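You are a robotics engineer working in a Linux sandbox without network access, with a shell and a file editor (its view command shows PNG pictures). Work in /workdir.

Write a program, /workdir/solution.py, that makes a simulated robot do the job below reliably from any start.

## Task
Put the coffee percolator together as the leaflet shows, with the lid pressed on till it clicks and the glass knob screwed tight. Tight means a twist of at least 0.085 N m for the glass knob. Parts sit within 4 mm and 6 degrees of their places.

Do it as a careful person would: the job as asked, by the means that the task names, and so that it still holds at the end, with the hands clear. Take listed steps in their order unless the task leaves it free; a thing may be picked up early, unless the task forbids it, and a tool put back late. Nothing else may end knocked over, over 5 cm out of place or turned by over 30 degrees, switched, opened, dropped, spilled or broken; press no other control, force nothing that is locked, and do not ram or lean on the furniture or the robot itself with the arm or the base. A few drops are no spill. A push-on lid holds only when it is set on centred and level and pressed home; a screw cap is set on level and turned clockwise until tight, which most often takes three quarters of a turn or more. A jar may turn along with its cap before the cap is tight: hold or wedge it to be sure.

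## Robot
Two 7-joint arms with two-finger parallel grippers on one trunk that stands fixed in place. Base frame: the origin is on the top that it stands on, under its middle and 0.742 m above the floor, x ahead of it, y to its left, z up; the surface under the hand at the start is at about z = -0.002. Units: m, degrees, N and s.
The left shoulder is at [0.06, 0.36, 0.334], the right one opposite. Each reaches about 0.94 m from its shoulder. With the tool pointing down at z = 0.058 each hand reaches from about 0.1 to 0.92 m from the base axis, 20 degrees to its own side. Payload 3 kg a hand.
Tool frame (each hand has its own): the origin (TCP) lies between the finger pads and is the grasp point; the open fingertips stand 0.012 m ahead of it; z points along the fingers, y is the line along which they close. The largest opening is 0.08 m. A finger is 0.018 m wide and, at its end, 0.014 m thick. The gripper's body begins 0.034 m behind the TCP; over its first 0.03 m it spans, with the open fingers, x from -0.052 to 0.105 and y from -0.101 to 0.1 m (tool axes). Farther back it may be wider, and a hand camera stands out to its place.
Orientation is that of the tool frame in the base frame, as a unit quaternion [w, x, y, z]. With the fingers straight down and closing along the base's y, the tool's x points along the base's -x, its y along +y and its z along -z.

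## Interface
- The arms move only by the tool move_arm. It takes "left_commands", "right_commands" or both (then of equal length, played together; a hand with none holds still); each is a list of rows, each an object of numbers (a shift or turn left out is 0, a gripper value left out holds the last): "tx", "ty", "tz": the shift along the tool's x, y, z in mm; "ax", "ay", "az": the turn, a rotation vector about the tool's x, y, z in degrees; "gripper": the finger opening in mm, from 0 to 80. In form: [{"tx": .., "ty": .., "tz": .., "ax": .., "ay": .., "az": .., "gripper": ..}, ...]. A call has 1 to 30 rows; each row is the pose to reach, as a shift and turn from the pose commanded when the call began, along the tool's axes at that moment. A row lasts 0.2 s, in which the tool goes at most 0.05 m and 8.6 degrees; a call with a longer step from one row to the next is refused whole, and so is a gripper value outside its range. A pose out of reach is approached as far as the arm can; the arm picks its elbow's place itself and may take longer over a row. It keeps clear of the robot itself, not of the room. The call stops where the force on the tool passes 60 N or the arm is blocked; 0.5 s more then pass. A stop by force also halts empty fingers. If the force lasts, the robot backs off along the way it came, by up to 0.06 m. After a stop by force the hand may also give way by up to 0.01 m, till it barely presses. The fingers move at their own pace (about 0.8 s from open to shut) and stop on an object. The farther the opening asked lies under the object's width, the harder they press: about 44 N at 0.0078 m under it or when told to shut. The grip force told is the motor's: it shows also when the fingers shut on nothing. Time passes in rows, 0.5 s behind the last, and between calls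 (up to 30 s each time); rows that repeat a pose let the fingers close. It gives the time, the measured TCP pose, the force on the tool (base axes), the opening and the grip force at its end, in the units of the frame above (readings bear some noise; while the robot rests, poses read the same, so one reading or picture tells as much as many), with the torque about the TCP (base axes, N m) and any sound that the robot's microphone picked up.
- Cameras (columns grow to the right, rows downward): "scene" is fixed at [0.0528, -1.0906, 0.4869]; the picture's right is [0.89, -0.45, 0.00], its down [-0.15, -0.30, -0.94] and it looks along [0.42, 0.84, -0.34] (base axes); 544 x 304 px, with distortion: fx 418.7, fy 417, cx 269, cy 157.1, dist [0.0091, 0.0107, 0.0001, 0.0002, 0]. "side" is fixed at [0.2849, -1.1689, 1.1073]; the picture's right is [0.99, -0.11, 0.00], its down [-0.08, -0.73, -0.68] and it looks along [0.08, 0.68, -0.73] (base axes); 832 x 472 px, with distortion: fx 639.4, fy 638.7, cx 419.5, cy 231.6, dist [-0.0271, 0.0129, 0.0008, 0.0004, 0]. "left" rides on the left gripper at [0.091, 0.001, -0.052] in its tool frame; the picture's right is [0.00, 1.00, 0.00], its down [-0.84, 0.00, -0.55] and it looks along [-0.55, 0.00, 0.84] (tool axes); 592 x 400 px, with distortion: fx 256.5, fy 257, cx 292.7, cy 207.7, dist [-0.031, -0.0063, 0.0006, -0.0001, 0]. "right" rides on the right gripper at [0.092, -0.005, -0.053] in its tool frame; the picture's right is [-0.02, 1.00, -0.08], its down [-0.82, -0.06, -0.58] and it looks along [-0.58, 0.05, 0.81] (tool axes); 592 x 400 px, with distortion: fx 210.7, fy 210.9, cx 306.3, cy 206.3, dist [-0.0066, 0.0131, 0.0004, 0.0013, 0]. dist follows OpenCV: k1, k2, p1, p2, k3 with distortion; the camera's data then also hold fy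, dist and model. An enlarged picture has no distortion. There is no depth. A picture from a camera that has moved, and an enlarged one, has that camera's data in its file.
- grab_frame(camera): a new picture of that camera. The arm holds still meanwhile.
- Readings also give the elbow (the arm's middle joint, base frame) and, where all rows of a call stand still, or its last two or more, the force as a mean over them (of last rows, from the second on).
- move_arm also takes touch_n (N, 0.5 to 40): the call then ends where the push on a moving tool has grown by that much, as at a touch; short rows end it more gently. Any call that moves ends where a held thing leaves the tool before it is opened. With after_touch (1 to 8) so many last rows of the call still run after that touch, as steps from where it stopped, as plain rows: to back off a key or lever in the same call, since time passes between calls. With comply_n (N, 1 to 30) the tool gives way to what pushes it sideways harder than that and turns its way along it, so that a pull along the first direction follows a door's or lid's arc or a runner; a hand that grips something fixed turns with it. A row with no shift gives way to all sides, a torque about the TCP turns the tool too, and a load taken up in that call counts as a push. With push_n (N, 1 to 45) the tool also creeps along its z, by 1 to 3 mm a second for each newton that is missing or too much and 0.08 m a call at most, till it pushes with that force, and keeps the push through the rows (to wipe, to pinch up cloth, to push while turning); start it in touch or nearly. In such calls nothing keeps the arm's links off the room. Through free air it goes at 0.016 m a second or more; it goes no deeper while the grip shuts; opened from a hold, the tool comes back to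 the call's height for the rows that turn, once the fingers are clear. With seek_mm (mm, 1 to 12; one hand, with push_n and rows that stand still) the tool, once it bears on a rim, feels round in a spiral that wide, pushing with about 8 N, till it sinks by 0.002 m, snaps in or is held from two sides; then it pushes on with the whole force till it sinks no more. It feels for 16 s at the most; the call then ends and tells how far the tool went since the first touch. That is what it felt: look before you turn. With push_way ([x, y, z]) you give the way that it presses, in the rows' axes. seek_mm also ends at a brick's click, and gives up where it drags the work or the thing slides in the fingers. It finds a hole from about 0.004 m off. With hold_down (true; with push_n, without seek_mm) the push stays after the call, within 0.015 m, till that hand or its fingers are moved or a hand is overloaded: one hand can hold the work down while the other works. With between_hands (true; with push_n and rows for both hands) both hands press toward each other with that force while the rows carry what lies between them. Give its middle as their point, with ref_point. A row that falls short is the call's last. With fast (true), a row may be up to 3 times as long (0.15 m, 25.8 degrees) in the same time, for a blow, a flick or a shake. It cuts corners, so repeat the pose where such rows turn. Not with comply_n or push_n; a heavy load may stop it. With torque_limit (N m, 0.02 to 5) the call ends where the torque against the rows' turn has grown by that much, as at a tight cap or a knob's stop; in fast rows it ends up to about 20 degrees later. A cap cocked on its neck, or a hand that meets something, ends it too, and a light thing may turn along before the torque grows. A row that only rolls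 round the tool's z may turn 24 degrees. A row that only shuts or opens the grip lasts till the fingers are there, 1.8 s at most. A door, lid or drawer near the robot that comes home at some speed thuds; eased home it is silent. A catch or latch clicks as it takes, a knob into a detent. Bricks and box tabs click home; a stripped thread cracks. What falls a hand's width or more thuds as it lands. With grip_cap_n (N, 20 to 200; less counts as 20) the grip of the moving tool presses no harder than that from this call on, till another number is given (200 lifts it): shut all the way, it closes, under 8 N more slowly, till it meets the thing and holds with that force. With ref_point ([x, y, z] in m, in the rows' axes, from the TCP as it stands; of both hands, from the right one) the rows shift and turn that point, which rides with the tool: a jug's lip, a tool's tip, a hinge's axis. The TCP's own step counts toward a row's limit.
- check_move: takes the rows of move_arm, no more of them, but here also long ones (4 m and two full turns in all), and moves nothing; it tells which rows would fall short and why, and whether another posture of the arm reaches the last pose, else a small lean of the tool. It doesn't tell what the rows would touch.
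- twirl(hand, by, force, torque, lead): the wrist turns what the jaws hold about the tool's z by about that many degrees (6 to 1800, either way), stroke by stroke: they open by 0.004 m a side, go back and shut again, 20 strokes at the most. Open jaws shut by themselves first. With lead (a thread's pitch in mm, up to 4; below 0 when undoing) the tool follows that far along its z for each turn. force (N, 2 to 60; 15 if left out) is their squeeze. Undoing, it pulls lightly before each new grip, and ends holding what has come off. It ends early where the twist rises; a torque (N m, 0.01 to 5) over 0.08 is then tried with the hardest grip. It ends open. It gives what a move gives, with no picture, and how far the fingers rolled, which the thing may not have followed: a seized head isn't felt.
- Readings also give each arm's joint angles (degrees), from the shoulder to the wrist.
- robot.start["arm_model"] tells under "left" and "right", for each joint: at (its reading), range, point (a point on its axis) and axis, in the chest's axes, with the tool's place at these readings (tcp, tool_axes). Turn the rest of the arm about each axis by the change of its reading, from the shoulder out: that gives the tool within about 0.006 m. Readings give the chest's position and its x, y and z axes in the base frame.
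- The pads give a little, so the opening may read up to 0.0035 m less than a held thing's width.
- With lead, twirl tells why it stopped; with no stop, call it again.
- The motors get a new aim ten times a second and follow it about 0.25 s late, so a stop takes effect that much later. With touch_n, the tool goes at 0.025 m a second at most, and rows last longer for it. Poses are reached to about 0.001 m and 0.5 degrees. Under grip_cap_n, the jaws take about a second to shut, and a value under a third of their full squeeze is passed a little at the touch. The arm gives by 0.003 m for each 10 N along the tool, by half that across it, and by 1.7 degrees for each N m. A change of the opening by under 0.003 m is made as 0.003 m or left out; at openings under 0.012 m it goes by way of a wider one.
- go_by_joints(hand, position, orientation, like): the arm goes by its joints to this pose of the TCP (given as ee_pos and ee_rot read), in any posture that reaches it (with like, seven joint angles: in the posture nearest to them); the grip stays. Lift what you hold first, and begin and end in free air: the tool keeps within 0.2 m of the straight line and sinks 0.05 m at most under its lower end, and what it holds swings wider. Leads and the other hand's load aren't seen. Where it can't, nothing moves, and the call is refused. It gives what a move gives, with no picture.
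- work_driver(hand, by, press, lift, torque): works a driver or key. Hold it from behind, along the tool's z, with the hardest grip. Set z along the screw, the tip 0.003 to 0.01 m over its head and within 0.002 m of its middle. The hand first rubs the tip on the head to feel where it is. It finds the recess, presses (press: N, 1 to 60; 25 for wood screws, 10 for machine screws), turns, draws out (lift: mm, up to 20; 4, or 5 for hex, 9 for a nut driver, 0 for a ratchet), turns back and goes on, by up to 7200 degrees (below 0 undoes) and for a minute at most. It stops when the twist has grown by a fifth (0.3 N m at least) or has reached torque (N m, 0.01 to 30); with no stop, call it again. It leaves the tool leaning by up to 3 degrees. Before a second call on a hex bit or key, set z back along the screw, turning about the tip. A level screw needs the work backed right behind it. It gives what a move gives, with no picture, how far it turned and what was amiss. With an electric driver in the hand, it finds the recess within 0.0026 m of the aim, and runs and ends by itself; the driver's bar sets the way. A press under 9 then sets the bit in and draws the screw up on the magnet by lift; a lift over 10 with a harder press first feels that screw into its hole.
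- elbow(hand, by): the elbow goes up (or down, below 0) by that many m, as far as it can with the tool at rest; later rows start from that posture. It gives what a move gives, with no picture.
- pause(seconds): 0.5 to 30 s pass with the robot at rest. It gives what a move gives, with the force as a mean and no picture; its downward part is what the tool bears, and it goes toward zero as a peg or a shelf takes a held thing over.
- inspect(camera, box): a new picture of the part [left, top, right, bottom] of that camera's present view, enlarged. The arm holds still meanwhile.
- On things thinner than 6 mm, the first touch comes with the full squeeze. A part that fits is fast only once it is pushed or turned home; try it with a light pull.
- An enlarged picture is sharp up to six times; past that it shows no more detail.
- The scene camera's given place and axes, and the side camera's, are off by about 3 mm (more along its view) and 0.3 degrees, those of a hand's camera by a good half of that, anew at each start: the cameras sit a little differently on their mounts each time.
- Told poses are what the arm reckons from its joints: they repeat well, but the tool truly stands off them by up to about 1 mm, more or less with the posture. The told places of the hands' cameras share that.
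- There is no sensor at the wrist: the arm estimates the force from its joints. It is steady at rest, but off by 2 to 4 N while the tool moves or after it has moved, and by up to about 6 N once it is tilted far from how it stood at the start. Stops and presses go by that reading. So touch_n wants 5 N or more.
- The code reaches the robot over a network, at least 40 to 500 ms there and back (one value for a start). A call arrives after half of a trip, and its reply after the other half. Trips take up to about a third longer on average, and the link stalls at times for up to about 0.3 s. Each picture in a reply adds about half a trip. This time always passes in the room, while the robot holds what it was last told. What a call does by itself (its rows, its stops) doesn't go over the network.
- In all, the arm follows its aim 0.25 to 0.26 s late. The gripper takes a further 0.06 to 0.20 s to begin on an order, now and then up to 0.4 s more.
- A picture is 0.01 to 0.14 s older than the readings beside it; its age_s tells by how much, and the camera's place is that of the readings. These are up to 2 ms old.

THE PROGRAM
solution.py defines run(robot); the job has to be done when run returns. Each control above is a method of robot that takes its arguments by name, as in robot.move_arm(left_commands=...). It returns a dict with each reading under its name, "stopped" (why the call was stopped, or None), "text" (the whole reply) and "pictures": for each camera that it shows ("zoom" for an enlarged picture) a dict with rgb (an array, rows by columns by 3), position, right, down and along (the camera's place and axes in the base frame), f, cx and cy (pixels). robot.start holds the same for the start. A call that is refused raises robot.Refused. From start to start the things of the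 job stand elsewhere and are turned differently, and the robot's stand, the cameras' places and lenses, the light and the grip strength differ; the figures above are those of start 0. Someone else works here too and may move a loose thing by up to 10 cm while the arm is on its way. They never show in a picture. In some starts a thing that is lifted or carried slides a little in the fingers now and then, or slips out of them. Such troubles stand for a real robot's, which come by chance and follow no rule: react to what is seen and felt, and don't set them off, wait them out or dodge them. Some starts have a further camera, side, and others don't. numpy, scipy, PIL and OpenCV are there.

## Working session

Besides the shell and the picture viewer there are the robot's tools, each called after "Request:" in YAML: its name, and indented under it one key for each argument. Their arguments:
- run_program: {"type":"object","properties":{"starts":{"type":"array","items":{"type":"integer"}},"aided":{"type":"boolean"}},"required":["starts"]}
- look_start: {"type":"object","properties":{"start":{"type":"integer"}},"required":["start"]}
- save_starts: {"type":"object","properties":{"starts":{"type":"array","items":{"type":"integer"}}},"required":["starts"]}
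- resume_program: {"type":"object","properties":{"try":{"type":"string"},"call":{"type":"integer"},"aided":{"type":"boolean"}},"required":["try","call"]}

Start 0 reads:
t: 0.0
left_ee_pos: [0.6358, 0.2356, 0.303]
left_ee_rot: [0.001, 0.0, 1.0, 0.0]
left_ft_force: [0.0, 0.0, 0.0]
left_wrist_torque: [0.0, 0.0, 0.0]
left_opening: 0.08
left_gripper_force: 0.1
left_joint angles: [5.9, 8.6, 6.6, 112.1, -1.1, 59.4, 13.0]
left_elbow: [0.186, 0.3371, 0.634]
right_ee_pos: [0.5555, -0.2706, 0.318]
right_ee_rot: [0.0, 0.0, 1.0, 0.0]
right_ft_force: [0.0, 0.0, 0.0]
right_wrist_torque: [0.0, 0.0, 0.0]
right_opening: 0.08
right_gripper_force: 0.0
right_joint angles: [5.5, -6.6, 4.5, 128.5, 0.6, 58.2, 9.7]
right_elbow: [0.104, -0.3491, 0.657]
chest position: [-0.0002, 0.0002, 0.334]
chest axes: [[1.0, 0.0004, 0.0], [-0.0004, 1.0, 0.0], [0.0, 0.0, 1.0]]
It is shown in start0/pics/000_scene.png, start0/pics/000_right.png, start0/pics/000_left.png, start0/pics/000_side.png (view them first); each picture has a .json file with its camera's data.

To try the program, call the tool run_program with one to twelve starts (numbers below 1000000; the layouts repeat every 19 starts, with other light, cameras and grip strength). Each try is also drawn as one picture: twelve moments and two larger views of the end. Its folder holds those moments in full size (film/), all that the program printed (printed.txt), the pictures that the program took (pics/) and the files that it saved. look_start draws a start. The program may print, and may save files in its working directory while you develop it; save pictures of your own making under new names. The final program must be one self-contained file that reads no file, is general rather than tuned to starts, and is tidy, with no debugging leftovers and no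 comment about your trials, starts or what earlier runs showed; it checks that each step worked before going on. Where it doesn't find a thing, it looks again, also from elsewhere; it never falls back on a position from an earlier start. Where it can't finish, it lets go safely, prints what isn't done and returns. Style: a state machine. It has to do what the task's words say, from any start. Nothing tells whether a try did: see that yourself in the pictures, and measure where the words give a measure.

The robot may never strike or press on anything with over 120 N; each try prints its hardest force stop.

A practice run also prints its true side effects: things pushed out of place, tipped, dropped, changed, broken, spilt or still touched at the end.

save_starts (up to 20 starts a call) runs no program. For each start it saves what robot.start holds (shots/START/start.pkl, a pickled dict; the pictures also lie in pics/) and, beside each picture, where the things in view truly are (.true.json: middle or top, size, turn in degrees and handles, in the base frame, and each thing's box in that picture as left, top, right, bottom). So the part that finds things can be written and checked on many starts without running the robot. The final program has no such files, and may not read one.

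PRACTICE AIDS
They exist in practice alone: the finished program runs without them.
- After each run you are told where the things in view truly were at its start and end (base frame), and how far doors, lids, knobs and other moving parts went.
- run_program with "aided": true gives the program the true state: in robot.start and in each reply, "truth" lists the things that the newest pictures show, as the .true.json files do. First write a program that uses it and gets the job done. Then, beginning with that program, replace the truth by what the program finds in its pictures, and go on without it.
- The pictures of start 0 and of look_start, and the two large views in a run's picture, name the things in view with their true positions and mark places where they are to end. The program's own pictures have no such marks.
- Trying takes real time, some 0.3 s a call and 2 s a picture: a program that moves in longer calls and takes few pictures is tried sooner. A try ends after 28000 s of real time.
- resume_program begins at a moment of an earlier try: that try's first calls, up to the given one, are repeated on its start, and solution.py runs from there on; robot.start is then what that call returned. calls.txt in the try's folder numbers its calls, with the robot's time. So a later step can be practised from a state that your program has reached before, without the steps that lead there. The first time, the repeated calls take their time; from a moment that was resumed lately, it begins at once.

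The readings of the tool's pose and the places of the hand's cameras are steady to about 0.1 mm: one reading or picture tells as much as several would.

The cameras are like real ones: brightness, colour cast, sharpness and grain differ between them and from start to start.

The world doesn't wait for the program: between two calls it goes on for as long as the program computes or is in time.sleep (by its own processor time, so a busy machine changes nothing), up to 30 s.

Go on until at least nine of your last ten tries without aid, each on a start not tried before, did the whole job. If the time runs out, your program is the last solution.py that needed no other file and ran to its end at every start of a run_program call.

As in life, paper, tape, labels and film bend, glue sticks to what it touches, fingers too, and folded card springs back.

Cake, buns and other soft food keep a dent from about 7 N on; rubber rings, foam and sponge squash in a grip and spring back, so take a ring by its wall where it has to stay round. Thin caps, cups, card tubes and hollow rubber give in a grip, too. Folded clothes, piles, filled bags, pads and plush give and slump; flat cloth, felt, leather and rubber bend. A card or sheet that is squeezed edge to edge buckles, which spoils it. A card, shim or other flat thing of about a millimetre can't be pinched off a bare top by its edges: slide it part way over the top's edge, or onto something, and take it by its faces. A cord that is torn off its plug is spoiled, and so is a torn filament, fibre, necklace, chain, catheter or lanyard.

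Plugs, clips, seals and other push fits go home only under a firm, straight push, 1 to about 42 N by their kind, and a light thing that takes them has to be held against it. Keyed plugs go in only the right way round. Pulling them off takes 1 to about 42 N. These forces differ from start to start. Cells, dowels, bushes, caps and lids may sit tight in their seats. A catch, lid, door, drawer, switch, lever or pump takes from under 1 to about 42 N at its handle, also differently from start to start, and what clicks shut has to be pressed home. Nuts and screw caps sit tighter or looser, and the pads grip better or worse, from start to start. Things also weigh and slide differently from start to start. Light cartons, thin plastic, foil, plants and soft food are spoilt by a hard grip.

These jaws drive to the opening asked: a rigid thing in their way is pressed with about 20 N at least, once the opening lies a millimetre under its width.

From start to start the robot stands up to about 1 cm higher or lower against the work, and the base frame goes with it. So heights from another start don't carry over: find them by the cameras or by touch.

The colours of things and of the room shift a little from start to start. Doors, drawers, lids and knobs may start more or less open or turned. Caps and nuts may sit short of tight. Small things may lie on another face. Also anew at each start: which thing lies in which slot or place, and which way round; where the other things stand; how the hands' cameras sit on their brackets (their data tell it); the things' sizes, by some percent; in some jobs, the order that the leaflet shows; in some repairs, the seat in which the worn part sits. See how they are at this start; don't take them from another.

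```bash
cd /workdir; ls -laR . | head -60; for f in start0/pics/*.json; do echo $f; cat $f; echo; done; nproc; python3 -V
```

```text
.:
total 16
drwxr-xr-x  4 agent agent 4096 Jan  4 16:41 .
drwxr-xr-x 22 root  root  4096 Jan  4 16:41 ..
drwxr-xr-x  2 agent agent 4096 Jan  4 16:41 pics
drwxr-xr-x  3 agent agent 4096 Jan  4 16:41 start0

./pics:
total 8
drwxr-xr-x 2 agent agent 4096 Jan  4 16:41 .
drwxr-xr-x 4 agent agent 4096 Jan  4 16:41 ..

./start0:
total 12
drwxr-xr-x 3 agent agent 4096 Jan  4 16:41 .
drwxr-xr-x 4 agent agent 4096 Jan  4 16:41 ..
drwxr-xr-x 2 agent agent 4096 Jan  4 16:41 pics

./start0/pics:
total 1408
drwxr-xr-x 2 agent agent   4096 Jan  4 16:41 .
drwxr-xr-x 3 agent agent   4096 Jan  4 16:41 ..
-rw-r--r-- 1 agent agent    275 Jan  1  1970 000_left.json
-rw-r--r-- 1 agent agent 322277 Jan  1  1970 000_left.png
-rw-r--r-- 1 agent agent    276 Jan  1  1970 000_right.json
-rw-r--r-- 1 agent agent 350317 Jan  1  1970 000_right.png
-rw-r--r-- 1 agent agent    275 Jan  1  1970 000_scene.json
-rw-r--r-- 1 agent agent 239874 Jan  1  1970 000_scene.png
-rw-r--r-- 1 agent agent    276 Jan  1  1970 000_side.json
-rw-r--r-- 1 agent agent 496032 Jan  1  1970 000_side.png
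start0/pics/000_left.json
{"position": [0.5448, 0.2359, 0.3546], "right": [0.0046, 1.0, 0.0017], "down": [0.8343, -0.0048, 0.5512], "along": [0.5512, -0.0011, -0.8344], "f": 256.5, "cx": 292.7, "cy": 207.7, "fy": 257.0, "dist": [-0.031, -0.0063, 0.0006, -0.0001, 0], "model": "radial", "age_s": 0.051}
start0/pics/000_right.json
{"position": [0.4631, -0.2751, 0.3705], "right": [0.0185, 0.997, 0.0757], "down": [0.8156, -0.0589, 0.5756], "along": [0.5784, 0.0511, -0.8142], "f": 210.7, "cx": 306.3, "cy": 206.3, "fy": 210.9, "dist": [-0.0066, 0.0131, 0.0004, 0.0013, 0], "model": "radial", "age_s": 0.045}
start0/pics/000_scene.json
{"position": [0.0528, -1.0906, 0.4869], "right": [0.8928, -0.4505, 0.0], "down": [-0.151, -0.2992, -0.9422], "along": [0.4245, 0.8412, -0.3351], "f": 418.7, "cx": 269.0, "cy": 157.1, "fy": 417.0, "dist": [0.0091, 0.0107, 0.0001, 0.0002, 0], "model": "radial", "age_s": 0.063}
start0/pics/000_side.json
{"position": [0.2849, -1.1689, 1.1073], "right": [0.9936, -0.1126, 0.0], "down": [-0.0826, -0.729, -0.6795], "along": [0.0765, 0.6752, -0.7336], "f": 639.4, "cx": 419.5, "cy": 231.6, "fy": 638.7, "dist": [-0.0271, 0.0129, 0.0008, 0.0004, 0], "model": "radial", "age_s": 0.042}
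2
Python 3.13.15
```

View /workdir/start0/pics/000_scene.png

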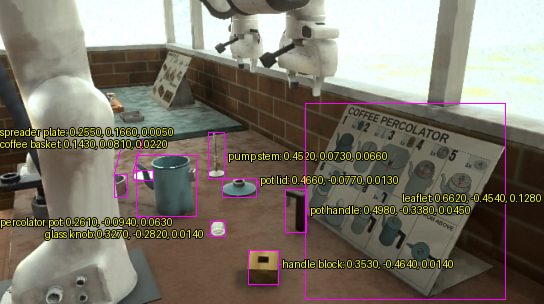

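View /workdir/start0/pics/000_right.png

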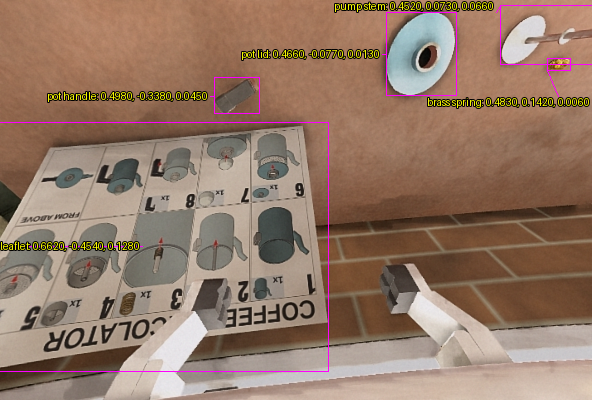

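View /workdir/start0/pics/000_left.png

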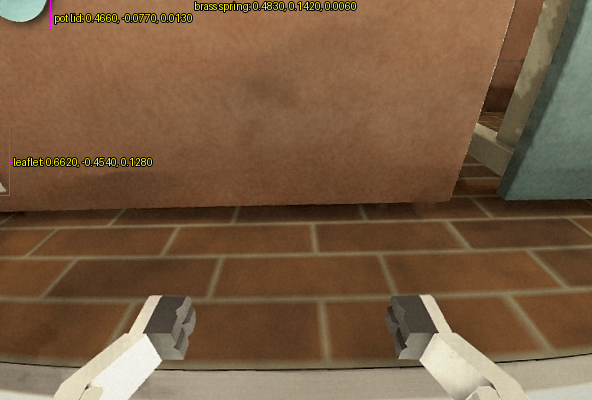

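View /workdir/start0/pics/000_side.png

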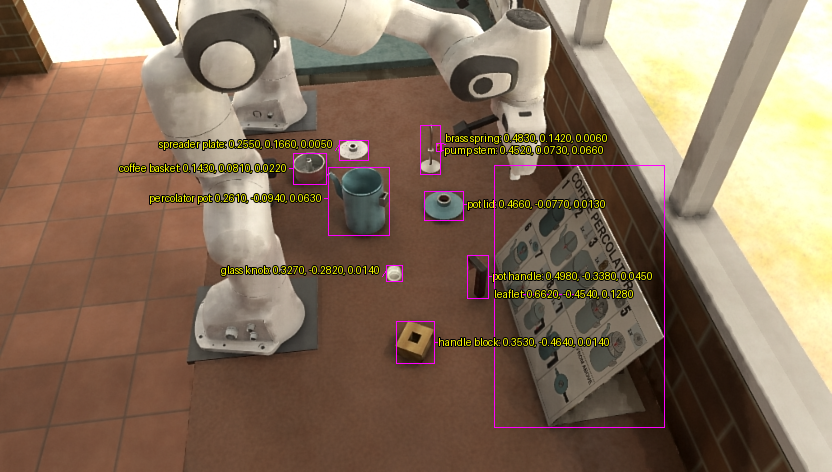

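Request:
save_starts:
  starts: [0,1,2,3,4,5,6,7,8,9,10,11,12,13,14,15,16,17,18,19]

```text
shots/0: start.pkl, pics/000_scene.true.json, pics/000_right.true.json, pics/000_left.true.json, pics/000_side.true.json
shots/1: start.pkl, pics/000_scene.true.json, pics/000_right.true.json, pics/000_left.true.json, pics/000_side.true.json
shots/2: start.pkl, pics/000_scene.true.json, pics/000_right.true.json, pics/000_left.true.json, pics/000_side.true.json
shots/3: start.pkl, pics/000_scene.true.json, pics/000_right.true.json, pics/000_left.true.json, pics/000_side.true.json
shots/4: start.pkl, pics/000_scene.true.json, pics/000_right.true.json, pics/000_left.true.json, pics/000_side.true.json
shots/5: start.pkl, pics/000_scene.true.json, pics/000_right.true.json, pics/000_left.true.json, pics/000_side.true.json
shots/6: start.pkl, pics/000_scene.true.json, pics/000_right.true.json, pics/000_left.true.json, pics/000_side.true.json
shots/7: start.pkl, pics/000_scene.true.json, pics/000_right.true.json, pics/000_left.true.json, pics/000_side.true.json
shots/8: start.pkl, pics/000_scene.true.json, pics/000_right.true.json, pics/000_left.true.json, pics/000_side.true.json
shots/9: start.pkl, pics/000_scene.true.json, pics/000_right.true.json, pics/000_left.true.json, pics/000_side.true.json
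shots/10: start.pkl, pics/000_scene.true.json, pics/000_right.true.json, pics/000_left.true.json, pics/000_side.true.json
shots/11: start.pkl, pics/000_scene.true.json, pics/000_right.true.json, pics/000_left.true.json, pics/000_side.true.json
shots/12: start.pkl, pics/000_scene.true.json, pics/000_right.true.json, pics/000_left.true.json, pics/000_side.true.json
shots/13: start.pkl, pics/000_scene.true.json, pics/000_right.true.json, pics/000_left.true.json, pics/000_side.true.json
shots/14: start.pkl, pics/000_scene.true.json, pics/000_right.true.json, pics/000_left.true.json, pics/000_side.true.json
shots/15: start.pkl, pics/000_scene.true.json, pics/000_right.true.json, pics/000_left.true.json, pics/000_side.true.json
shots/16: start.pkl, pics/000_scene.true.json, pics/000_right.true.json, pics/000_left.true.json, pics/000_side.true.json
shots/17: start.pkl, pics/000_scene.true.json, pics/000_right.true.json, pics/000_left.true.json, pics/000_side.true.json
shots/18: start.pkl, pics/000_scene.true.json, pics/000_right.true.json, pics/000_left.true.json, pics/000_side.true.json
shots/19: start.pkl, pics/000_scene.true.json, pics/000_right.true.json, pics/000_left.true.json, pics/000_side.true.json
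```

```bash
cd /workdir; ls -R shots | head -40; cat shots/0/pics/*side*.true.json
```

```text
shots:
0
1
10
11
12
13
14
15
16
17
18
19
2
3
4
5
6
7
8
9

shots/0:
pics
start.pkl

shots/0/pics:
000_left.json
000_left.png
000_left.true.json
000_right.json
000_right.png
000_right.true.json
000_scene.json
000_scene.png
000_scene.true.json
000_side.json
000_side.png
000_side.true.json

{"time_s": 0.0, "things": [{"name": "percolator pot", "centre": [0.261, -0.094, 0.063], "size": [0.15, 0.093, 0.13], "yaw": -31.0, "tilt": 0, "foot_top_z": [-0.002, 0.128], "box": [328, 167, 389, 235]}, {"name": "pump stem", "centre": [0.452, 0.073, 0.066], "size": [0.052, 0.052, 0.136], "yaw": 156.0, "tilt": 0, "foot_top_z": [-0.002, 0.134], "box": [420, 125, 440, 174]}, {"name": "brass spring", "centre": [0.483, 0.142, 0.006], "size": [0.013, 0.013, 0.017], "yaw": -159.0, "tilt": 0, "foot_top_z": [-0.002, 0.015], "box": [436, 143, 441, 151]}, {"name": "coffee basket", "centre": [0.143, 0.081, 0.022], "size": [0.078, 0.078, 0.048], "yaw": 159.0, "tilt": 0, "foot_top_z": [-0.002, 0.046], "box": [293, 153, 326, 184]}, {"name": "spreader plate", "centre": [0.255, 0.166, 0.005], "size": [0.078, 0.078, 0.014], "yaw": -6.0, "tilt": 0, "foot_top_z": [-0.002, 0.012], "box": [339, 140, 368, 160]}, {"name": "pot handle", "centre": [0.498, -0.338, 0.045], "size": [0.049, 0.019, 0.095], "yaw": -63.0, "tilt": 0, "foot_top_z": [-0.002, 0.092], "box": [467, 255, 488, 298]}, {"name": "pot lid", "centre": [0.466, -0.077, 0.013], "size": [0.097, 0.097, 0.031], "yaw": 147.0, "tilt": 0, "foot_top_z": [-0.002, 0.029], "box": [424, 191, 463, 220]}, {"name": "glass knob", "centre": [0.327, -0.282, 0.014], "size": [0.034, 0.034, 0.032], "yaw": -140.0, "tilt": 0, "foot_top_z": [-0.002, 0.03], "box": [386, 265, 402, 281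]}, {"name": "leaflet", "centre": [0.662, -0.454, 0.128], "size": [0.413, 0.189, 0.261], "yaw": -87.0, "tilt": 0, "foot_top_z": [-0.002, 0.259], "box": [494, 165, 664, 427]}, {"name": "handle block", "centre": [0.353, -0.464, 0.014], "size": [0.065, 0.056, 0.032], "yaw": -119.0, "tilt": 0, "foot_top_z": [-0.002, 0.03], "box": [396, 321, 434, 363]}]}
```

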